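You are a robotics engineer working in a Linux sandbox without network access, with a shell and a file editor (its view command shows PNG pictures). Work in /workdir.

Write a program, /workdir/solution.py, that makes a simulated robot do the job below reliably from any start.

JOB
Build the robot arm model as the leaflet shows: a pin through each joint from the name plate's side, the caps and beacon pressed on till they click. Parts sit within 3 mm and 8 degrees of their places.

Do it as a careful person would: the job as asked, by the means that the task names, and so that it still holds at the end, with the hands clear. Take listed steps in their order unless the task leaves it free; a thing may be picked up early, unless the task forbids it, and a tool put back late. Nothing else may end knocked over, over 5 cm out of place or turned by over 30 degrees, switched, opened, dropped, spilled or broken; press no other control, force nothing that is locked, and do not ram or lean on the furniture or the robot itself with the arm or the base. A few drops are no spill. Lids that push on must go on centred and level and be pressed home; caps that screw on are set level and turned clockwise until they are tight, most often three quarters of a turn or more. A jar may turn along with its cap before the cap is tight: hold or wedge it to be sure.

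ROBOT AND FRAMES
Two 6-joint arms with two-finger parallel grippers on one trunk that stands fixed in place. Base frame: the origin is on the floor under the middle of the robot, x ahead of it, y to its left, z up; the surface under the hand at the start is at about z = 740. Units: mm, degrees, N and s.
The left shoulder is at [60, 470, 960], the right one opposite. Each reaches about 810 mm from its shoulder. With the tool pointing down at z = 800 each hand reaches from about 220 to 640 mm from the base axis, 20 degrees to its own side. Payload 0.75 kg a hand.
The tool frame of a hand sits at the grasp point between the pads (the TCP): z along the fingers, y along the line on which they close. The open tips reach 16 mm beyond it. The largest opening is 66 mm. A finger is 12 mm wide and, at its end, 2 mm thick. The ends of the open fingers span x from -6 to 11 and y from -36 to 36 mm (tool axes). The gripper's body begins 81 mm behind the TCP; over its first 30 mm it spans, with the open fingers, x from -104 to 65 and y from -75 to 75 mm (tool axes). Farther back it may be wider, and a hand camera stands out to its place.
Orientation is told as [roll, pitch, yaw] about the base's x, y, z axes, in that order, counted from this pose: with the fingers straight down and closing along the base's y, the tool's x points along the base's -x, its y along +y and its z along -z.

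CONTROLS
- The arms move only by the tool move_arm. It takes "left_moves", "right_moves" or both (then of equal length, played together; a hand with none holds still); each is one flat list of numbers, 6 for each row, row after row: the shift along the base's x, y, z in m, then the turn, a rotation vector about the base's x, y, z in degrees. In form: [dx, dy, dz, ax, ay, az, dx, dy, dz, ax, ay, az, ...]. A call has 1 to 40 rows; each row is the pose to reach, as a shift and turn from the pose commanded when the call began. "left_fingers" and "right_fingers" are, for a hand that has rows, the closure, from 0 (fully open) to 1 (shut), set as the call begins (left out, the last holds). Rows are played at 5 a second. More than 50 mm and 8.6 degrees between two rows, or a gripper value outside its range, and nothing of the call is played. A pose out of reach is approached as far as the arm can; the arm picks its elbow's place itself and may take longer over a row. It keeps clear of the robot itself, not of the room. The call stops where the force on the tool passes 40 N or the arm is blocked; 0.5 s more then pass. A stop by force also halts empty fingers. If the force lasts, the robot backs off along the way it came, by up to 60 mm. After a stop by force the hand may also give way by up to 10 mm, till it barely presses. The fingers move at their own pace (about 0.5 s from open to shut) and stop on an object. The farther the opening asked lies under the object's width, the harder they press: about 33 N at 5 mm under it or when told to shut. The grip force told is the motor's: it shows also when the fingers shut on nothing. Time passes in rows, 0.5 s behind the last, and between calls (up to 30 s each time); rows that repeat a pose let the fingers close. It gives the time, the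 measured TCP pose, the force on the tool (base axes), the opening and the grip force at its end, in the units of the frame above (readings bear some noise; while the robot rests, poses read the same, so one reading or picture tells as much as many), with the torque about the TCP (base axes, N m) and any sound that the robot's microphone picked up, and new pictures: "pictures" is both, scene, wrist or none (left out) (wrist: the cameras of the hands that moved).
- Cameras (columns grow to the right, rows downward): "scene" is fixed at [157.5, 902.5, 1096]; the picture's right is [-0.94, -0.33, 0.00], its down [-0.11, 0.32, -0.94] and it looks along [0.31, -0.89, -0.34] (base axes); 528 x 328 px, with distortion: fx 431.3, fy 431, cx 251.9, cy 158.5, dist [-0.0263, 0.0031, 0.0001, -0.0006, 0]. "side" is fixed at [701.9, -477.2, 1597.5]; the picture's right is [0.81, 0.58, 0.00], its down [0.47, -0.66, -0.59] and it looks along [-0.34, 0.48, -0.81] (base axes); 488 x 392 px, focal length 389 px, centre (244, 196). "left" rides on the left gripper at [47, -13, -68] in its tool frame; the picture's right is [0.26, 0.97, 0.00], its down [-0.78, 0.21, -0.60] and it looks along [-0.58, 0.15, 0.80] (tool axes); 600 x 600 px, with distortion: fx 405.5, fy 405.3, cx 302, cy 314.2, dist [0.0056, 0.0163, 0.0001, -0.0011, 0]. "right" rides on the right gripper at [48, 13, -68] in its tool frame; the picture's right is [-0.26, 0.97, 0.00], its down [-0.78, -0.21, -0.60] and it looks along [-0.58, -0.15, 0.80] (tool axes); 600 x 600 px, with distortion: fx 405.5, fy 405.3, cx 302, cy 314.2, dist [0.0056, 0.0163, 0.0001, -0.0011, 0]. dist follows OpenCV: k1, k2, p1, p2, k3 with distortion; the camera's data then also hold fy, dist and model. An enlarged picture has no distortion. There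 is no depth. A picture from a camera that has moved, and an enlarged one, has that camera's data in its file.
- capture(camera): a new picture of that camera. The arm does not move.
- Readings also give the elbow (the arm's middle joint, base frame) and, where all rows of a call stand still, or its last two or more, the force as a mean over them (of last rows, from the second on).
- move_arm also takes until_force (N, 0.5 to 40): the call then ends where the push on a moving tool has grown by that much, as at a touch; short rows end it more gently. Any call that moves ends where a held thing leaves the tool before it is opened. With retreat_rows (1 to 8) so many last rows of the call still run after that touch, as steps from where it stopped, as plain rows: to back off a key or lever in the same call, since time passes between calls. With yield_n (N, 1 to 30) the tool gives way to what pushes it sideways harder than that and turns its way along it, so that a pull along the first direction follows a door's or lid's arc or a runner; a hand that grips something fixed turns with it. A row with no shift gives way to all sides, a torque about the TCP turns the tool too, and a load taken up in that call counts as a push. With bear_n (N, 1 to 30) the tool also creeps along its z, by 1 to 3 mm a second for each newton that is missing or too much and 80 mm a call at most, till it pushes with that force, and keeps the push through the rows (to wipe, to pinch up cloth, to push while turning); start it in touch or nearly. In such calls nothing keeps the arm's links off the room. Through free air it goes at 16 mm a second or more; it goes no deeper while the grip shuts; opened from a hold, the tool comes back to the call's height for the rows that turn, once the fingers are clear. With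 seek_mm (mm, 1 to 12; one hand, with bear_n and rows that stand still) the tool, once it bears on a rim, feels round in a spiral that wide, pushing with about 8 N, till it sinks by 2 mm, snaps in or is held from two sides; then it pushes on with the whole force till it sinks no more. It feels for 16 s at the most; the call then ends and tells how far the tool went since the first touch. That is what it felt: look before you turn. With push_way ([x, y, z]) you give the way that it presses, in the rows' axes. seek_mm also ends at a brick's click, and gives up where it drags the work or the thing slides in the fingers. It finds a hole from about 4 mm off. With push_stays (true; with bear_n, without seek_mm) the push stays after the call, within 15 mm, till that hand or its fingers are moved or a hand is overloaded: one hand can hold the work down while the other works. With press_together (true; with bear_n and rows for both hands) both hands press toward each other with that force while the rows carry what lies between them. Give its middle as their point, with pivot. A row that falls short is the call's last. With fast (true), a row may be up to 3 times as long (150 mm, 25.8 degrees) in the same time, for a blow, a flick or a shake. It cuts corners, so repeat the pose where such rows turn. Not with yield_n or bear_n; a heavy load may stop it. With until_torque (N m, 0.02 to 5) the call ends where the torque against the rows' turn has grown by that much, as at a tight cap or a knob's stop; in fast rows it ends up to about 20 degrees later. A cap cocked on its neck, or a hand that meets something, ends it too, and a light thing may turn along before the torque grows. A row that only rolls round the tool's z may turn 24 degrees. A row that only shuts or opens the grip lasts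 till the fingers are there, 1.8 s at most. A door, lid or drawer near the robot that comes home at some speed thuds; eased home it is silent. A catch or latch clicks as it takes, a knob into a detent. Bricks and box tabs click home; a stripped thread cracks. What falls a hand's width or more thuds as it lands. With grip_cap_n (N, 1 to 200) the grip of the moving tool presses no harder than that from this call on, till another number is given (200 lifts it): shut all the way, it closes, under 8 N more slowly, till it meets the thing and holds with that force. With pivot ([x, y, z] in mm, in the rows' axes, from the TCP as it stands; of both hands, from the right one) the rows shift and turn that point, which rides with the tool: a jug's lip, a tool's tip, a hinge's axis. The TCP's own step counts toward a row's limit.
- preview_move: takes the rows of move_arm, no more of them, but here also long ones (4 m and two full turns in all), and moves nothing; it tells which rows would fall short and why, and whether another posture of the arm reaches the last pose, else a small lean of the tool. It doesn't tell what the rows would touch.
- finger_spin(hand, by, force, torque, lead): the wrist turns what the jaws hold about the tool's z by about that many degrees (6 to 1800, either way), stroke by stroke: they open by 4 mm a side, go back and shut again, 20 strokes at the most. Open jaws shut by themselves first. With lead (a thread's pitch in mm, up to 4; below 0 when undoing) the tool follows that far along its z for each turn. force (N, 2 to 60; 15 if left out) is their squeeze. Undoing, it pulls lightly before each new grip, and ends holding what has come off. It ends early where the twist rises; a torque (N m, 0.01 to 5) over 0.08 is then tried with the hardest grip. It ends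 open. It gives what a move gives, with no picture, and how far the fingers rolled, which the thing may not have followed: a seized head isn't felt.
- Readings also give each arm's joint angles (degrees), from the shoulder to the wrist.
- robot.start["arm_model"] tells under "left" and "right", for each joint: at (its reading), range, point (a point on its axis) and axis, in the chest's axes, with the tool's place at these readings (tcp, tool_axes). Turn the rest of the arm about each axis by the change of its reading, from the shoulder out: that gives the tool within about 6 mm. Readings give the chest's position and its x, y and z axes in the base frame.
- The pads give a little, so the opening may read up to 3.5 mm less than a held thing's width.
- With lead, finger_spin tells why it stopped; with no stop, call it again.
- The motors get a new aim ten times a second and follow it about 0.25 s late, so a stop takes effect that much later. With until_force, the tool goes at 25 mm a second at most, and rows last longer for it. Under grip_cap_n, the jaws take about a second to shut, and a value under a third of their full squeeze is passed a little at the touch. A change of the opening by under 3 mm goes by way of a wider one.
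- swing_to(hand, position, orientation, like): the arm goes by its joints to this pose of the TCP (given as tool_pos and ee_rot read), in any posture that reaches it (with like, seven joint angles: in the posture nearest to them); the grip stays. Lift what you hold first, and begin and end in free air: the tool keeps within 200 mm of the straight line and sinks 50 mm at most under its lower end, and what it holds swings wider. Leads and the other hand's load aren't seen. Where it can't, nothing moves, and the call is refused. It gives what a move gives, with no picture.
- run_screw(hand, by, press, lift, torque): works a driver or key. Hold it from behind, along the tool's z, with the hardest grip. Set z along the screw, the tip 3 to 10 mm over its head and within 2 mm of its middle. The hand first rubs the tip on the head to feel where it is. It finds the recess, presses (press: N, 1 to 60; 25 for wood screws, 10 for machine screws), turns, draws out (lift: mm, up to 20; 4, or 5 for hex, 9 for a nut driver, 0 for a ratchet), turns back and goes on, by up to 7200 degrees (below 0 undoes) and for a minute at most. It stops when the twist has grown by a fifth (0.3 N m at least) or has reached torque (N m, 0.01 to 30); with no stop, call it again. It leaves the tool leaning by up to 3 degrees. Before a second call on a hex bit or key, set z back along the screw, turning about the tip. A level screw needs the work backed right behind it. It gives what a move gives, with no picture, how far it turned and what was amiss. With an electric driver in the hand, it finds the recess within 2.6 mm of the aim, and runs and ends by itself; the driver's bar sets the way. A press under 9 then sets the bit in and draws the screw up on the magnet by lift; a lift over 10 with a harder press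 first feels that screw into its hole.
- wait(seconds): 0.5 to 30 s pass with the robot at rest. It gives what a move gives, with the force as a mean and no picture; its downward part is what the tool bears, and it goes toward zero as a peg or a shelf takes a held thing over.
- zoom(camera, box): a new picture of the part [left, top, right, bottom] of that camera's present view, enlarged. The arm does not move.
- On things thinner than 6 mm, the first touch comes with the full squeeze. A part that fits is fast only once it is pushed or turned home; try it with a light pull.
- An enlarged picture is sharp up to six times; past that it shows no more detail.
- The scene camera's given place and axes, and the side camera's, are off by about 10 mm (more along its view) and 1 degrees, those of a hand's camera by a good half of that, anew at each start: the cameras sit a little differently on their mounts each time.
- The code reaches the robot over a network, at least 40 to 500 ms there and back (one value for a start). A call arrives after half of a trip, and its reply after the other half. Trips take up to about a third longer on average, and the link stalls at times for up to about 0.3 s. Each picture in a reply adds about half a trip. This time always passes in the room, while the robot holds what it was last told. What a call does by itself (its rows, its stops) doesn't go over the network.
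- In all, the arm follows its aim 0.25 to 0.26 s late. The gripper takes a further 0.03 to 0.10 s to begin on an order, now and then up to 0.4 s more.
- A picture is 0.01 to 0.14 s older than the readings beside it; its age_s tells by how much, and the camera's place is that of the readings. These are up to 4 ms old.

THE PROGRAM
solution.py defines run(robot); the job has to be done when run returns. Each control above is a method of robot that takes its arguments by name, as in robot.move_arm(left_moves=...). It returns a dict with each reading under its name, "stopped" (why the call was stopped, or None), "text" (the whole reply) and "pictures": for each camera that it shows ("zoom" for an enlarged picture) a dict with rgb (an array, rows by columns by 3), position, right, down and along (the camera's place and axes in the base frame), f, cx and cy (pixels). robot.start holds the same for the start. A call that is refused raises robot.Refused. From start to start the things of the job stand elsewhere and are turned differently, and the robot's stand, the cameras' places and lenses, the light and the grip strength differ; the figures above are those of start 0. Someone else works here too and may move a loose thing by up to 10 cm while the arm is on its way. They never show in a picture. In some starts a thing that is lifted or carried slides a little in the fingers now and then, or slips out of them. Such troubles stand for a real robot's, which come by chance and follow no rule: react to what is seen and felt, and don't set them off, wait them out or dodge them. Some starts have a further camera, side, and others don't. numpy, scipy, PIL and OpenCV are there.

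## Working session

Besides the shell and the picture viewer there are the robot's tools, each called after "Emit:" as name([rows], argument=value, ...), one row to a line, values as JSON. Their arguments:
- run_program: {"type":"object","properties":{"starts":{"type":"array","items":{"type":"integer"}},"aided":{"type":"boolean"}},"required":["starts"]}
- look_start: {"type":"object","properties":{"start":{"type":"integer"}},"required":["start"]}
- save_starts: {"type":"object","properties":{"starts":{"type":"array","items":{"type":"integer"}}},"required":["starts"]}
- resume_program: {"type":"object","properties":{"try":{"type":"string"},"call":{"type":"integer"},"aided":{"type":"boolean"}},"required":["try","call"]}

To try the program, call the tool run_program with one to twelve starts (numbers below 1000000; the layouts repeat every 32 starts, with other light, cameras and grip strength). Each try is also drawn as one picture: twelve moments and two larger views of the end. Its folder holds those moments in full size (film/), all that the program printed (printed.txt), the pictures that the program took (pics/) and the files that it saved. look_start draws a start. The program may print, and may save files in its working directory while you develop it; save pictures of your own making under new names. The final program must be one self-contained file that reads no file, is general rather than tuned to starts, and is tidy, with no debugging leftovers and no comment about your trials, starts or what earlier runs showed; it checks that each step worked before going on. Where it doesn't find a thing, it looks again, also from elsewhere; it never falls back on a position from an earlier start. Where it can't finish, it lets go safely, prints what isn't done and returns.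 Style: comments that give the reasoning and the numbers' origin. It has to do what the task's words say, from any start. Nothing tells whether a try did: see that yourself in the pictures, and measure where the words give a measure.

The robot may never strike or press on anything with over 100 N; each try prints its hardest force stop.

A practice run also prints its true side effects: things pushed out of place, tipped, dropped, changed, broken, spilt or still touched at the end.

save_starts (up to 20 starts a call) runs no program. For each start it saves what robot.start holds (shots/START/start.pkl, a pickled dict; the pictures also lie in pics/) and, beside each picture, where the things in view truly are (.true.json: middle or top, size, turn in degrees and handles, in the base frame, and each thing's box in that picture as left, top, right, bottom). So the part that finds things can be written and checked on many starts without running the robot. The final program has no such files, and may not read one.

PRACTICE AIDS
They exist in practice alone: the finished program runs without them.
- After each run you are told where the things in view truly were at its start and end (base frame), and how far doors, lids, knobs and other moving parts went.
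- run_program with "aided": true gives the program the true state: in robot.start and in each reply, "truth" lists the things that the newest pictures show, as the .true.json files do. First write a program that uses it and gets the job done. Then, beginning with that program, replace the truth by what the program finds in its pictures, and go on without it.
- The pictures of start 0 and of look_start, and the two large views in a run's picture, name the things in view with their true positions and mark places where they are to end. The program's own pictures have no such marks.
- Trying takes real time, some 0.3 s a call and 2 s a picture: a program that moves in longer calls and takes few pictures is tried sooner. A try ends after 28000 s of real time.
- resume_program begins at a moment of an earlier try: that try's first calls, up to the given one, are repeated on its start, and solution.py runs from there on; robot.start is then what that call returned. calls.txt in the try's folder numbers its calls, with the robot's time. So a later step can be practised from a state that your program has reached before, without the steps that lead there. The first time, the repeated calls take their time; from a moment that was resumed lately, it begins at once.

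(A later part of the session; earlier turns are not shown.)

```bash
cd /workdir; cat src/a_geom.py src/b_parts.py
```

```text
import functools
import itertools
import math

import cv2
import numpy as np
from scipy.spatial import ConvexHull, cKDTree
from scipy.spatial.distance import cdist
from scipy.spatial.transform import Rotation

# ----------------------------------------------------------------------------
# Poses: 4 x 4 matrices in mm; angles are in degrees unless said otherwise.
# ----------------------------------------------------------------------------

X, Y, Z = np.eye(3)


def norm(v):
    return np.linalg.norm(v, axis=-1)


def unit(v):
    v = np.asarray(v, float)
    return v / np.maximum(norm(v), 1e-12)[..., None]


def rot(axis, degrees):
    return cv2.Rodrigues(unit(axis) * math.radians(degrees))[0]


def rotvec(R):
    return Rotation.from_matrix(R[:3, :3]).as_rotvec(degrees=True)


def pose(R=None, p=(0, 0, 0)):
    T = np.eye(4)
    if R is not None:
        T[:3, :3] = R
    T[:3, 3] = p
    return T


def shift(x=0.0, y=0.0, z=0.0):
    return pose(p=(x, y, z))


def moved(T, by):
    return pose(T[:3, :3], T[:3, 3] + by)


def inv(T):
    return pose(T[:3, :3].T, -T[:3, :3].T @ T[:3, 3])


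def apply(T, points):
    return np.asarray(points, float) @ T[:3, :3].T + T[:3, 3]


def turned_about(T, R, point):
    return pose(R @ T[:3, :3], R @ (T[:3, 3] - point) + point)


def angle(a, b):
    return math.degrees(math.acos(np.clip(unit(a) @ unit(b), -1, 1)))


def turn_onto(a, b):
    """The smallest rotation that takes direction a to direction b."""
    axis = np.cross(unit(a), unit(b))
    if norm(axis) < 1e-9:
        axis = np.cross(a, X if abs(unit(a)[0]) < 0.9 else Y)
    return rot(axis, angle(a, b))


def between(A, B, share):
    turn = rotvec(B[:3, :3] @ A[:3, :3].T)
    return pose(rot(turn, norm(turn) * share) @ A[:3, :3], A[:3, 3] + (B[:3, 3] - A[:3, 3]) * share)


def gap(A, B):
    """How far two poses are apart: (mm, degrees)."""
    return norm(A[:3, 3] - B[:3, 3]), norm(rotvec(A[:3, :3] @ B[:3, :3].T))


def heading(v):
    return math.degrees(math.atan2(v[1], v[0]))


def stepped(T, step):
    """T after a step in its own axes: a shift step[:3] and a turn step[3:]."""
    return T @ pose(rot(step[3:], norm(step[3:])), step[:3])


def own_step(A, B):
    """The step in A's own axes that takes it to B."""
    D = inv(A) @ B
    return np.r_[D[:3, 3], rotvec(D)]


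def lever(T):
    """The matrix that restates a small step in T's own axes in the frame that T is given in."""
    R, L = T[:3, :3], np.zeros((6, 6))
    L[:3, :3], L[3:, 3:], L[:3, 3:] = R, R, np.radians(np.cross(T[:3, 3], R.T).T)
    return L


# ----------------------------------------------------------------------------
# Shapes: unions of convex solids.  They serve for fitting to pictures (edges),
# for telling what hides what (rays) and for keeping clear (distances).
# ----------------------------------------------------------------------------

def box(xs, ys, zs):
    """Corners of a box; a single number h stands for the span from -h to h."""
    spans = [(-s, s) if np.isscalar(s) else s for s in (xs, ys, zs)]
    return np.array(list(itertools.product(*spans)), float)


def arc(radius, start=0.0, end=350.0, centre=(0, 0), step=10.0):
    a = np.radians(np.linspace(start, end, round(abs(end - start) / step) + 1))
    return np.c_[np.cos(a), np.sin(a)] * radius + centre


def rounded(xs, ys, radius):
    (x0, x1), (y0, y1), r = xs, ys, radius
    corners = [(x1 - r, y1 - r), (x0 + r, y1 - r), (x0 + r, y0 + r), (x1 - r, y0 + r)]
    return np.vstack([arc(r, 90 * k, 90 * k + 90, c, 15) for k, c in enumerate(corners)])


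def slab(outline_xy, z0, z1):
    return np.array([(x, y, z) for x, y in outline_xy for z in (z0, z1)], float)


def plate(outline_xz, y0, y1):
    return np.array([(x, y, z) for x, z in outline_xz for y in (y0, y1)], float)


def lathed(profile, centre=(0, 0)):
    """A convex body turned about z from (radius, z) pairs."""
    return np.array([(x, y, z) for r, z in profile for x, y in arc(r, centre=centre)], float)


def fence(centre, inner, wall, zs):
    """Four walls round a rectangular hollow with the given half sizes."""
    (a, b), at = inner, np.r_[centre, 0]
    return [at + box(a + wall, (s * b, s * (b + wall)), zs) for s in (-1, 1)] + \
           [at + box((s * a, s * (a + wall)), b, zs) for s in (-1, 1)]


class Shape:
    """A union of convex solids, with the rims of its bores as (centre, outward axis, radius)."""

    def __init__(self, solids, bores=(), spacing=1.5):
        self.solids = [np.asarray(s, float) for s in solids]
        self.corners = np.vstack(self.solids)
        self.low, self.high = self.corners.min(0), self.corners.max(0)
        self.middle = (self.low + self.high) / 2
        self.radius = norm(self.corners - self.middle).max()
        self.planes, self.balls, samples = [], [], []
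        for points in self.solids:
            hull = ConvexHull(points)
            faces = hull.equations
            self.planes.append(faces[np.unique(np.round(faces, 4) + 0.0, axis=0, return_index=True)[1]])
            centre = (points.min(0) + points.max(0)) / 2
            self.balls.append((centre, norm(points - centre).max()))
            for i, k in np.argwhere(hull.neighbors > np.arange(len(faces))[:, None]):
                n1, n2 = faces[i, :3], faces[hull.neighbors[i, k], :3]
                if n1 @ n2 < 0.99995:
                    a, b = points[np.delete(hull.simplices[i], k)]
                    count = max(1, round(norm(b - a) / spacing))
                    along = (np.arange(count)[:, None] + 0.5) / count
                    samples.append(np.c_[a + (b - a) * along, np.tile(np.r_[unit(b - a), n1, n2], (count, 1))])
        p, d, n1, n2 = np.split(np.vstack(samples), 4, axis=1)
        # Where solids meet, a face may be covered: its edge is then an inner corner, or no edge at all.
        cos = (n1 * n2).sum(1)[:, None]
        in1, in2 = unit(n1 * cos - n2), unit(n2 * cos - n1)
        covered1 = self.distance(p + 0.05 * in1 + 0.01 * n1) < 0
        covered2 = self.distance(p + 0.05 * in2 + 0.01 * n2) < 0
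        free = np.where(covered1[:, None], n2, n1)
        corner = self.distance(p - 0.1 * np.where(covered1[:, None], in2, in1) + 0.05 * free) < 0
        keep = ~(covered1 | covered2) | ((covered1 ^ covered2) & corner)
        n1, n2 = np.where(covered1[:, None], -n1, n1), np.where(covered2[:, None], -n2, n2)
        samples = [np.c_[p, d, n1, n2, covered1 | covered2][keep]]
        for centre, axis, radius in bores:
            axis = np.asarray(axis, float)
            u = turn_onto(Z, axis)[:, :2].T
            spoke = arc(1, 0, 345, step=15) @ u
            samples.append(np.c_[centre + radius * spoke, np.cross(axis, spoke), np.tile(np.r_[axis, axis, 1], (24, 1))])
        self.edge, self.edge_way, self.face1, self.face2, hollow = np.split(np.vstack(samples), [3, 6, 9, 12], axis=1)
        self.hollow = hollow[:, 0] > 0
        self.sharp = self.hollow | ((self.face1 * self.face2).sum(1) < math.cos(math.radians(29)))

    def distance(self, points, within=np.inf):
        """Signed distance of points (a lower bound outside); solids farther than `within` are skipped."""
        out = np.full(len(points), float(min(within, 1e6)))
        for planes, (centre, radius) in zip(self.planes, self.balls):
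            near = np.flatnonzero(((points - centre) ** 2).sum(1) < (radius + within) ** 2)
            if len(near):
                out[near] = np.minimum(out[near], (points[near] @ planes[:, :3].T + planes[:, 3]).max(1))
        return out

    def hides(self, eye, points, grown=-0.03):
        """Which of the straight lines from the eye to the points pass through the shape."""
        rays = points - eye
        length2 = (rays ** 2).sum(1)
        hidden = np.zeros(len(points), bool)
        for planes, (centre, radius) in zip(self.planes, self.balls):
            share = np.clip(rays @ (centre - eye) / length2, 0, 1)
            near = np.flatnonzero(~hidden & (norm(eye + rays * share[:, None] - centre) < radius + 2 * max(grown, 0)))
            if len(near):
                start = planes[:, :3] @ eye + planes[:, 3] - grown
                rate = rays[near] @ planes[:, :3].T
                rate[np.abs(rate) < 1e-9] = 1e-9
                cross = -start / rate
                enter, leave = np.where(rate < 0, cross, 0).max(1), np.where(rate > 0, cross, 1).min(1)
                hidden[near] = np.maximum(enter, 0) < np.minimum(leave, 1)
        return hidden

    def visible_edges(self, eye):
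        """Indices of the edge samples seen from the eye, and which of them are outlines."""
        look = unit(eye - self.edge)
        a, b = (self.face1 * look).sum(1), (self.face2 * look).sum(1)
        outline = ((a > 0) != (b > 0)) & ~self.hollow
        # A face seen nearly edge-on has its two edges too close together to tell apart.
        index = np.flatnonzero(outline | (self.sharp & (np.minimum(a, b) > 0.06)))
        index = index[~self.hides(eye, self.edge[index])]
        return index, outline[index]
from a_geom import *


# ----------------------------------------------------------------------------
# The kit.  All sizes are measured by fitting these shapes to enlarged pictures.
# Every part goes to its seat along its own -z.  In the base's frame x runs from
# the post to the cube's pocket, and the name plate's side is -y.
# ----------------------------------------------------------------------------

TABLE = 740.0
CHEEK = 13.4   # half the width of a fork, outside
HOLE = 4.5     # radius of the pin holes


def peg(x, y, z0, z1):
    return lathed([(4, z0), (4, z1 - 1.2), (2.8, z1)], (x, y))


def tongue(x, z0, z1):
    """The 22 x 14 mm end that goes into a fork, chamfered at z1."""
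    return np.vstack([box(11, 7, (z0, z1 - math.copysign(2.5, z1 - z0))), box(9, 5, (z1, z1))]) + (x, 0, 0)


def through(x, z, half):
    return [((x, s * half, z), (0, s, 0), HOLE) for s in (-1, 1)]


def fork(z, way):
    """Solids and bores of a fork with its hole at height z, open upward (way 1) or downward (-1)."""
    back = z - 23 * way
    cheek = np.vstack([arc(17, 0, 180 * way, (0, z)), [(-17, back), (17, back)]])
    solids = [plate(cheek, 7.4 * s, CHEEK * s) for s in (-1, 1)] + [box(11.4, 7.4, (back, z - 18 * way))]
    solids += [box((11.4 * s, 17 * s), 7.4, (back, z + 2 * way)) for s in (-1, 1)]
    return solids, through(0, z, CHEEK)


def pocket(centre, inner, zs, lead, wall=2.9):
    """Like a fence, with a lead-in at the top."""
    (a, b), at, (z0, z1) = inner, np.r_[centre, 0], zs
    cut = ((0, z0), (0, z1 - lead), (lead, z1), (wall, z1), (wall, z0))
    return [at + [(x, s * (b + u), z) for x in (-a - wall, a + wall) for u, z in cut] for s in (-1, 1)] + \
           [at + [(s * (a + u), y, z) for y in (-b - lead, b + lead) for u, z in cut] for s in (-1, 1)]


def base_shape():
    return Shape([slab(rounded((-61.8, 132.2), (-58, 42), 14), 0, 14), lathed([(24, 14), (24, 22.5), (22.5, 24)]),
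                  np.vstack([box(10, 10, (24, 38)), box(8, 8, (40, 40))]), peg(-42, -40, 14, 23)]
                 + pocket((109.4, 0), (11.5, 11.5), (14, 20), 1.5) + pocket((62.2, -46.1), (30.6, 3), (14, 22), 1.2), spacing=2.5)


def ring_shape():
    inner, outer = arc(24.6, 0, 360), arc(29, 0, 360)
    return Shape([slab(np.vstack([inner[i:i + 2], outer[i:i + 2]]), 0, 10) for i in range(36)], spacing=2.5)


def shoulder_shape():
    solids, bores = fork(40, 1)
    return Shape(solids + [lathed([(27, 0), (27, 17)]), slab(rounded((-55, -15), (-13, 13), 4), 0, 17), peg(-41, 0, 17, 29)], bores)


def upper_arm_shape():
    end = np.vstack([tongue(10, -37.6, -64), plate([(-1, -34)], -7, 7)])
    beam = plate([(21, -37.6), (-1, -34), (-21, 37.6), (1, 34)], -7, 7)
    return Shape([end, end * (-1, 1, -1), beam], through(10, -46, 7) + through(-10, 46, 7))


def forearm_shape():
    solids, bores = fork(0, -1)
    solids += [box((-50, -17), 10, (6.2, 15)), peg(-37.1, 0, 15, 27), tongue(88.1, -8, 14),
               plate([(17, 0), (17, 22), (68.2, -8), (64, -28)], -7, 7),
               plate([(68.2, -8), (64, -28), (93.1, -28), (99.1, -22), (99.1, -8)], -7, 7)]
    return Shape(solids, bores + through(88.1, -4, 7))


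def head_shape():
    solids, bores = fork(0, -1)
    solids += [box((17, 63), (7.4 * s, CHEEK * s), (3.2, 13.9)) for s in (-1, 1)]
    solids += [box(xs, 7.4, (3.2, 13.9)) for xs in ((17, 25.5), (34.5, 47.5), (56.5, 63))]
    return Shape(solids, bores)


def finger_tray_shape():
    across = pose(rot(Z, 90))
    solids = [slab(rounded((-93.7, 50.5), (-26, 211), 6), 0, 6)] + fence((-63.7, 175), (7.4, 11.4), 3.3, (6, 27))
    solids += [apply(across, tongue(0, 6, top)) + (x, y, 0) for x, y, top in ((-63.7, 72.6, 48), (21, 145, 60))]
    return Shape(solids + fence((-26.5, 0), (8.6, 5.7), 1.8, (6, 28)) + fence((26.5, 0), (8.6, 5.7), 1.8, (6, 28)), spacing=4)


def pin_tray_shape():
    return Shape([slab(rounded((-35.5, 84.5), (-132, 84), 6), 0, 6)] + fence((24.5, -102), (30.6, 3), 3, (6, 14)), spacing=4)


def leaflet_shape():
    """An A3 sheet leaning back by 30 degrees, with its stand behind it and some millimetres to spare."""
    return Shape([plate([(-8, 0), (148, 270), (180, 0)], -224, 224)], spacing=20)


class Thing:
    """A thing on the table, and where it is taken to be."""

    def __init__(self, name, shape, colours, rests=(np.eye(3),), twins=(Z, 1), holds=(), steady=1):
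        self.name, self.shape, self.colours = name, shape, colours
        self.rests, self.steady = rests, steady   # how it can lie, but for its heading; in the first so many it may be laid down
        axis, count = twins
        self.twins = np.array([pose(rot(axis, 360 * k / count)) for k in range(count)])   # turns that leave it the same
        self.round = count > 4
        self.holds = holds   # (point between the pads, line on which they close, width there, how much worse than the best)
        self.parent, self.local = None, None   # the thing or hand that carries it (None: the table), and its pose there
        self.mate, self.seat, self.depth = None, None, 0.0

    def goes_on(self, mate, seat, depth):
        """Its seat in the mate's frame, and how far short of the seat the two can first touch."""
        self.mate, self.seat, self.depth = mate, seat, depth
        return self

    @property
    def known(self):
        return self.local is not None

    @property
    def pose(self):
        return self.parent.pose @ self.local if self.parent else self.local

    @property
    def chain(self):
        """Itself and all that carries it."""
        return [self] + (self.parent.chain if self.parent else [])

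    @property
    def middle(self):
        return apply(self.pose, self.shape.middle)

    @property
    def goal(self):
        return self.mate.pose @ self.seat

    def lying(self, R, spot):
        """Its pose when it lies on the table, turned by R, with its middle over a spot."""
        x, y = np.asarray(spot)[:2] - (R @ self.shape.middle)[:2]
        return pose(R, (x, y, TABLE - (self.shape.corners @ R[2]).min()))

    def twin_near(self, where, like):
        """Of the poses that are the same as `where` for this thing, the one turned most like `like`."""
        if self.round:
            return pose(turn_onto(like[:3, 2], where[:3, 2]) @ like[:3, :3], where[:3, 3])
        return min(where @ self.twins, key=lambda T: gap(T, like)[1])


class Kit:
    """All things of the job, and the seats that the leaflet gives them."""

    def __init__(self):
        def drum(name, shape, colours, height, width, rests=(np.eye(3),), steady=1):
            return Thing(name, shape, colours, rests, (Z, 24), [((0, 0, height), Y, width, 0)], steady)

        flat, flipped, sides = np.eye(3), rot(X, 180), (rot(X, 90), rot(X, -90))
        self.base = Thing("base", base_shape(), ("slate",),
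                          holds=[((0, 0, 32), X, 20, 0), ((0, 0, 32), Y, 20, 0)] + [((0, 0, 21), rot(Z, a) @ X, 48, 1) for a in (30, 60, 120, 150)])
        self.finger_tray = Thing("finger tray", finger_tray_shape(), ("grey",))
        self.pin_tray = Thing("pin tray", pin_tray_shape(), ("grey",))
        self.leaflet = Thing("leaflet", leaflet_shape(), ("paper",))

        self.ring = drum("ring", ring_shape(), ("mint",), 7.5, 58).goes_on(self.base, shift(z=14), 26)
        self.cube = Thing("cube", Shape([box(10.9, 10.9, (0.1, 21.9))], spacing=1), ("yellow",), twins=(Z, 4),
                          holds=[((0, 0, 16.5), Y, 22, 0)]).goes_on(self.base, shift(109.4, 0, 14), 6)
        self.shoulder = Thing("shoulder", shoulder_shape(), ("green",),
                              holds=[((0, 0, 33), Y, 2 * CHEEK, 0), ((0, 0, 33), X, 34, 0)]
                              + [((0, 0, 11), rot(Z, a) @ Y, 54, 1.5) for a in (-40, -20, 20, 40)]).goes_on(self.base, shift(z=24), 16)
        self.motor = drum("motor", Shape([lathed([(12, 0), (12, 27.5), (10.5, 29)])], spacing=1), ("black", "steel"), 17, 24)
        self.motor.goes_on(self.shoulder, shift(-41, 0, 17), 12)
        beam = rot(Y, -15.6)
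        self.upper_arm = Thing("upper arm", upper_arm_shape(), ("cream",), sides, (Y, 2),
                               [(beam @ (0, y, z), beam @ X, 20.2, z / 40) for y in (-2, 2) for z in (0, 20)]
                               + [((-10, y, 49), X, 22, 1.5) for y in (-2, 2)], 2)
        self.upper_arm.goes_on(self.shoulder, shift(-10, 0, 86), 35)
        self.forearm = Thing("forearm", forearm_shape(), ("green",), (rot(Y, -10),) + sides,
                             holds=[((6, 0, 12), Y, 2 * CHEEK, 0), ((32, 0, 3), Y, 14, 0.5), ((38, 0, -1.4), rot(Y, 30.6) @ Z, 19, 1.5),
                                    ((88.1, 0, 3), X, 22, 4)], steady=3)
        self.forearm.goes_on(self.upper_arm, shift(-10, 0, 46), 35)
        bore = [((0, 0, 14), Z, 4.6), ((0, 0, 0), -Z, 4.6)]
        self.weight = drum("counterweight", Shape([lathed([(10, 0), (10, 14)])], bore, 1), ("steel",), 10.5, 20)
        self.weight.goes_on(self.forearm, shift(-37.1, 0, 15), 12)
        self.head = Thing("gripper head", head_shape(), ("cream",), (rot(Y, 18),) + sides + (flipped, flipped @ rot(Y, -11)),
                          holds=[((5, 0, 11), Y, 2 * CHEEK, 0), ((41, 0, 8.5), Y, 2 * CHEEK, 1), ((41, 0, 8.5), Z, 10.7, 1.5),
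                                 ((0, 0, 21), X, 34, 3)], steady=3)
        self.head.goes_on(self.forearm, shift(88.1, 0, -4), 35)
        finger = Shape([box(5.9, 11.9, (0, 9.9)), np.vstack([box(4, 7, (0, -39)), box(2, 4, (-47, -47))])], spacing=1)
        self.fingers = [Thing(name, finger, ("orange",), (rot(Y, 87),), (Z, 2), [((0, 0, 7), Y, 24, 0), ((0, 0, 7), X, 12, 0)], 0)
                        .goes_on(self.head, shift(x, 0, 13.9), 47) for name, x in (("inner finger", 30), ("outer finger", 52))]
        self.beacon = drum("beacon", Shape([lathed([(10, 0), (10, 20), (8.5, 24.1), (4.9, 27)])], spacing=1), ("red", "black"), 14, 20)
        self.beacon.goes_on(self.base, shift(-42, -40, 14), 9)
        self.name_plate = Thing("name plate", Shape([box(30, 2.5, (0, 30))]), ("green",), sides[:1], (Z, 2),
                                [((0, 0, 23), Y, 5, 0)], 0).goes_on(self.base, shift(62.2, -46.1, 14), 8)

        pin = Shape([lathed([(10.4, 8), (11, 7.4), (11, 0.6), (10.4, 0)]), lathed([(4, 0), (4, -27), (3, -28)]),
                     lathed([(3, -28), (3, -33.5), (2, -35)])], spacing=1)
        cap = Shape([lathed([(11, 0), (11, 10), (10, 11)])], [((0, 0, 0), -Z, 3.6)], 1)
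        self.pins, self.caps = [], []
        for joint, outer, z in (("shoulder", self.shoulder, 40), ("elbow", self.forearm, 0), ("wrist", self.head, 0)):
            self.pins.append(drum(joint + " pin", pin, ("black",), 7, 22, (rot(X, 77),), 0))
            self.pins[-1].goes_on(outer, pose(rot(X, 90), (0, -CHEEK, z)), 35)
            self.caps.append(drum(joint + " cap", cap, ("blue",), 7, 22, (flat, flipped, sides[0]), 0))
            self.caps[-1].goes_on(self.pins[-1], pose(flipped, (0, 0, -28)), 7)

        self.things = [self.base, self.finger_tray, self.pin_tray, self.leaflet, self.ring, self.cube, self.shoulder, self.motor,
                       self.upper_arm, self.forearm, self.weight, self.head, self.beacon, self.name_plate,
                       *self.fingers, *self.pins, *self.caps]
        # Where the trays keep their parts.
        self.cradles = {self.name_plate: (self.pin_tray, shift(24.5, -102, 6))}
        for k in range(3):
            self.cradles[self.pins[k]] = (self.pin_tray, pose(rot(Y, -90), (-13.5, 48 - 48 * k, 17)))
            self.cradles[self.caps[k]] = (self.pin_tray, pose(rot(Y, 90), (51.3, 48 - 48 * k, 17)))
        for k in range(2):
            self.cradles[self.fingers[k]] = (self.finger_tray, pose(rot(Z, 90), (53 * k - 26.5, 0, 53)))
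```

```bash
cd /workdir; cat src/c_arm.py
```

```text
from b_parts import *


# ----------------------------------------------------------------------------
# The arms.  Link lengths and ranges are those of robot.start["arm_model"].
# ----------------------------------------------------------------------------

UPPER_LINK, FORE_LINK, HAND_LINK = np.array([59.5, 0, 300]), 300.0, 199.7
OPEN = 66.0
# Ranges in use: inside the joints' own, and clear of the stretched elbow (11.2) and the straight wrist (0).
LOWEST, HIGHEST = np.array([-100, -60, 21, -168, 9, -169]), np.array([100, 68.5, 160, 168, 120, 169])
# A finger in tool axes, y counted from its pad outward; fitted to the hand cameras' pictures of it.
FINGER = np.array([(8.81, -0.12, 17.67), (8.81, 1.55, 17.67), (-1.12, -0.12, 16.74), (-1.12, 1.55, 16.74),
                   (20.3, 6.41, -42.52), (20.3, 29.48, -42.52), (-24.24, 6.41, -46.7), (-24.24, 29.48, -46.7)])


def fingers_at(width):
    return [(FINGER + (0, width / 2, 0)) * (1, s, 1) for s in (1, -1)]


class Trouble(Exception):
    """A step did not go as meant."""


def spins(axis, degrees):
    """Rotation matrices about y (axis 1) or z (axis 2) for an array of angles."""
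    a = np.radians(degrees)
    i, j = (2, 0) if axis == 1 else (0, 1)
    R = np.zeros(np.shape(a) + (3, 3))
    R[..., axis, axis], R[..., i, i], R[..., j, j], R[..., j, i], R[..., i, j] = 1, np.cos(a), np.cos(a), np.sin(a), -np.sin(a)
    return R


def step_between(A, B, point):
    """From pose A to pose B, in outer axes: the shift of a point that rides with them, and their turn."""
    return np.r_[apply(B, point) - apply(A, point), rotvec(B[:3, :3] @ A[:3, :3].T)]


def squared_up(R):
    U, _, V = np.linalg.svd(R)
    return U @ V


def camera_of(shot):
    return pose(squared_up(np.c_[shot["right"], shot["down"], shot["along"]]), shot["position"])


class Arm:
    """One arm: its geometry, where it truly is, and what its friction is doing."""

    def __init__(self, name):
        self.name = name
        self.side = s = 1 if name == "left" else -1
        self.signs = np.array([-s, 1, 1, -s, 1, -s])
        self.shoulder = np.array([60, 470 * s, 960])
        # The camera's place on the hand by design; each start's own is found from the fingers in its picture.
        self.design_mount = pose(squared_up(np.c_[[.256 * s, .967, 0], [-.776, .205 * s, -.597], [-.577, .152 * s, .802]]),
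                                 (47.3, -12.5 * s, -68))
        self.mount = self.told_mount = self.design_mount
        self.offsets = np.zeros(6)   # true joint angles less their readings
        self.usual = np.zeros(6)     # the part of the offsets that is the same in all postures
        self.white = None            # gains that take the colour cast out of this hand's pictures
        self.jaws = Thing(name + " jaws", Shape(fingers_at(OPEN + 0.1), spacing=1), ("black",))
        self.chain = [self]
        self.reading, self.width, self.force = None, OPEN, np.zeros(3)
        self.aim = None              # the joint angles commanded, None when unknown
        self.way = np.zeros(6)       # per joint, -1 to 1: on which side of its friction the command stands
        self.trim = np.zeros((2, 6))
        self.held = None

    def frames(self, q):
        """Elbow, wrist and tool pose for (arrays of) joint angles."""
        q = np.asarray(q, float)
        upper = spins(2, q[..., 0]) @ spins(1, q[..., 1])
        fore = upper @ spins(1, q[..., 2])
        elbow = self.shoulder + upper @ UPPER_LINK
        wrist = elbow + fore[..., 2] * FORE_LINK
        T = np.zeros(q.shape[:-1] + (4, 4))
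        T[..., :3, :3] = fore @ spins(2, q[..., 3]) @ spins(1, q[..., 4]) @ spins(2, q[..., 5])
        T[..., :3, 3], T[..., 3, 3] = wrist + T[..., :3, 2] * HAND_LINK, 1
        return elbow, wrist, T

    def tool_at(self, q):
        return self.frames(q)[2]

    def joints_for(self, T, leeway=0.0):
        """True joint angles for (arrays of) tool poses, and how awkward each is (inf: out of range by over `leeway`)."""
        w = T[..., :3, 3] - T[..., :3, 2] * HAND_LINK - self.shoulder
        link, crank = norm(UPPER_LINK), math.atan2(UPPER_LINK[0], UPPER_LINK[2])
        cos = np.clip((norm(w) ** 2 - link ** 2 - FORE_LINK ** 2) / (2 * link * FORE_LINK), -1, 1)
        bend = np.arccos(cos)
        lean = np.arctan2(norm(w[..., :2]), w[..., 2]) - np.arctan2(FORE_LINK * np.sin(bend), link + FORE_LINK * cos)
        waist = np.arctan2(w[..., 1], w[..., 0])
        M = np.swapaxes(spins(2, np.degrees(waist)) @ spins(1, np.degrees(lean + bend)), -1, -2) @ T[..., :3, :3]
        q = np.degrees(np.stack([waist, lean - crank, bend + crank, np.arctan2(M[..., 1, 2], M[..., 0, 2]),
                                 np.arccos(np.clip(M[..., 2, 2], -1, 1)), np.arctan2(M[..., 2, 1], -M[..., 2, 0])], -1))
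        room = np.minimum(q - self.offsets - LOWEST, HIGHEST - q + self.offsets)
        awkward = (np.clip(1 - room / (10, 8, 25, 60, 22, 15), 0, 1) ** 2).sum(-1) * 4
        return q, np.where(room.min(-1) > -leeway, awkward, np.inf)

    def jacobian(self, point):
        """Steps (mm, degrees) of the tool about one of its points, for a degree of each joint."""
        return np.array([step_between(self.tool, T, point) for T in self.tool_at(self.q + 0.01 * np.eye(6))]).T / 0.01

    def own_steps(self, q):
        """Steps of the tool in its own axes, for a degree of each joint."""
        T, *others = self.tool_at(q + 0.01 * np.eye(7, 6, -1))
        return np.array([own_step(T, other) for other in others]).T / 0.01

    @property
    def q(self):
        return self.reading + self.offsets

    @property
    def tool(self):
        return self.tool_at(self.q)

    pose = tool

    def read(self, reply):
        self.width, self.force = reply[self.name + "_width"], np.array(reply[self.name + "_contact_force"])
        self.reading = np.delete(reply[self.name + "_joint angles"], 2) * self.signs
        # The angles are told to 0.1 degree, up to 1 mm at the tool: the pose reading gives the finer digits.
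        R = Rotation.from_euler("xyz", reply[self.name + "_ee_rot"], degrees=True).as_matrix() * (-1, 1, -1)
        miss = step_between(self.tool_at(self.reading), pose(R, reply[self.name + "_tool_pos"]), np.zeros(3))
        J = self.jacobian(np.zeros(3))
        self.reading = self.reading + np.linalg.solve(J.T @ J + np.eye(6), J.T @ miss)

    def lead(self, q, way):
        """By how much the command has to stand ahead of the joints to move them in the given ways.

        Friction is a dead band in each joint.  The shoulder's grows with the wrist's reach and is by far the
        widest: some 20 mm at the tool.  The figures are means from free moves; `trim` follows this robot's own.
        """
        reach = norm((self.frames(q)[1] - self.shoulder)[:2])
        forward = (0.09, -0.001 * reach, 0.15, 0.05, 0.12, 0.15) + self.trim[0]
        backward = (-0.09, -0.0053 * reach, -0.7, -0.12, -0.12, -0.15) + self.trim[1]
        return (forward * (1 + way) + backward * (1 - way)) / 2

    def learn_friction(self):
        miss = np.clip(self.aim - self.reading - self.lead(self.q, self.way), -0.6, 0.6)
        self.trim = np.clip(self.trim + 0.3 * miss * [self.way == 1, self.way == -1], -1.2, 1.2)

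    def commands(self, path):
        """Commands that make the joints follow a path.  A joint turns back only where that is worth it."""
        rows, turned_at = [], self.q
        for q in path:
            travel = q - turned_at
            going = (travel * self.way > 0) | (np.abs(travel) > (0.05, 0.15, 0.2, 0.1, 0.1, 0.1))
            self.way, turned_at = np.where(going, np.sign(travel), self.way), np.where(going, q, turned_at)
            rows.append(turned_at - self.offsets + self.lead(q, self.way))
        return rows

    def fine_commands(self, goal, point, along, slack, lean):
        """Commands for a step of a few mm that brings a point of the tool exactly onto the goal's line.

        Turning a big joint back across its dead band costs more accuracy than it gains, so such a joint is
        left standing where the wrist can make up for it within `slack` mm along the line and `lean` degrees.
        """
        weights = np.diag(np.r_[np.full(3, 1 / 0.12), np.full(3, 1 / lean)])
        weights[:3, :3] += np.outer(along, along) * (1 / slack - 1 / 0.12)
        A, b = weights @ self.jacobian(point), weights @ step_between(self.tool, goal, point)
        choices = []
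        for free in itertools.product((0, 1), repeat=3):
            used = A * (free + (1, 1, 1))
            change = np.linalg.solve(used.T @ used + 0.05 * np.eye(6), used.T @ b)
            choices.append((norm(A @ change - b) ** 2 + (change * self.way < 0) @ (0.6, 5, 1.5, 0, 0, 0), change))
        change = min(choices, key=lambda c: c[0])[1]
        # A joint left standing has its command drawn into the dead band, which also ends its creeping.
        self.way = np.where(np.abs(change) > 0.02, np.sign(change), np.sign(self.way) * (0.5, 0.7, 0.5, 1, 1, 1))
        last = self.reading + change + self.lead(self.q + change, self.way)
        # The robot ignores a new aim within 1 mm of the old.  A detour inside the shoulder's dead band gets round that.
        count = int(np.ceil(gap(self.tool, goal)[0] / 3)) + 1
        rows = [last - change * (1 - k / count) for k in range(1, count + 1)]
        rows[-2] = rows[-2] - (0, 0.3 * np.sign(self.way[1]), 0, 0, 0, 0)
        return rows + [last]


class Rig:
    """The link to the robot."""

    def __init__(self, robot):
        self.robot = robot
        self.left, self.right = self.arms = Arm("left"), Arm("right")
        self.clicks = 0
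        self.note(robot.start)
        for arm in self.arms:
            arm.told_mount = inv(arm.tool) @ camera_of(robot.start["pictures"][arm.name])

    def other(self, arm):
        return self.right if arm is self.left else self.left

    def note(self, reply):
        for arm in self.arms:
            arm.read(reply)
        self.clicks += reply["text"].lower().count("click")
        return reply

    def regain_aim(self, arm):
        """Rows count from the commanded pose, which is unknown at the start and after a stop; a swing sets it."""
        arm.way = np.zeros(6)
        aim = arm.reading + arm.lead(arm.q, arm.way)
        T = arm.tool_at(aim)
        angles = Rotation.from_matrix(T[:3, :3] * (-1, 1, -1)).as_euler("xyz", degrees=True)
        try:
            self.note(self.robot.swing_to(hand=arm.name, position=T[:3, 3].tolist(), orientation=angles.tolist(),
                                          like=np.insert(aim * arm.signs, 2, 0).tolist()))
        except self.robot.Refused:
            pass   # the aim is near enough for `trim` to take up the rest
        arm.aim = aim

    def send(self, arm, commands, width=None, free=True):
        """Play joint commands; `width` is the opening to take as they begin, `free` that nothing is touched."""
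        aims = [arm.aim]
        for command in commands:
            mm, degrees = gap(arm.tool_at(aims[-1]), arm.tool_at(command))
            aims += list(np.linspace(aims[-1], command, int(max(mm / 48, degrees / 8.3)) + 2)[1:])
        for first in range(1, len(aims), 40):
            start = arm.tool_at(arm.aim)
            rows = [step_between(start, T, np.zeros(3)) / (1000, 1000, 1000, 1, 1, 1) for T in arm.tool_at(aims[first:first + 40])]
            order = {arm.name + "_moves": np.ravel(rows).tolist()}
            if width is not None:
                order[arm.name + "_fingers"] = float(np.clip(1 - width / OPEN, 0, 1))
            reply = self.note(self.robot.move_arm(**order))
            arm.aim = aims[first:first + 40][-1]
            if reply["stopped"] or "commanded pose is now" in reply["text"]:
                self.regain_aim(arm)
                raise Trouble(f"the {arm.name} arm was stopped: {reply['stopped'] or 'out of reach'}")
        if free:
            arm.learn_friction()

    def follow(self, arm, path, width=None, free=True):
        commands = arm.commands(path)
        self.send(arm, commands + commands[-1:], width, free)

    def line(self, arm, goal, pace=8.0, width=None, free=True):
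        """Straight to a pose at about `pace` mm a row, easing off at the end."""
        start = arm.tool
        mm, degrees = gap(start, goal)
        shares = np.sin(np.linspace(0, math.pi / 2, int(max(mm / pace, degrees / 4) * 1.3) + 3)[1:])
        path, _ = arm.joints_for(np.array([between(start, goal, s) for s in shares]))
        reading = path - arm.offsets
        if np.abs(np.diff([arm.q, *path], axis=0)).max() > 25 or np.any((reading < LOWEST - 5) | (reading > HIGHEST + (5, 1.4, 5, 5, 5, 5))):
            raise Trouble(f"the {arm.name} arm cannot go straight there")
        self.follow(arm, path, width, free)

    def settle(self, arm, goal, point, along, within=0.45, slack=1.0, lean=0.5, tries=5):
        """Fine steps, until a point of the tool lies on the goal's line; returns how far off it still is."""
        for attempt in range(tries + 1):
            miss = step_between(arm.tool, goal, point)
            aside = norm(np.cross(miss[:3], along))
            if attempt == tries or (aside < within + 0.06 * attempt and abs(miss[:3] @ along) < 1.5 * slack
                                    and norm(miss[3:]) < 2.5 * lean):
                return aside
            self.send(arm, arm.fine_commands(goal, point, along, slack, lean))

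    def grip(self, arm, width):
        """Open or shut the fingers with the arm standing still."""
        arm.way = arm.way * np.where(np.abs(arm.way) == 1, (1, 0.7, 0.7, 1, 1, 1), 1)
        self.send(arm, [arm.reading + arm.lead(arm.q, arm.way)] * 4, width, free=False)
```

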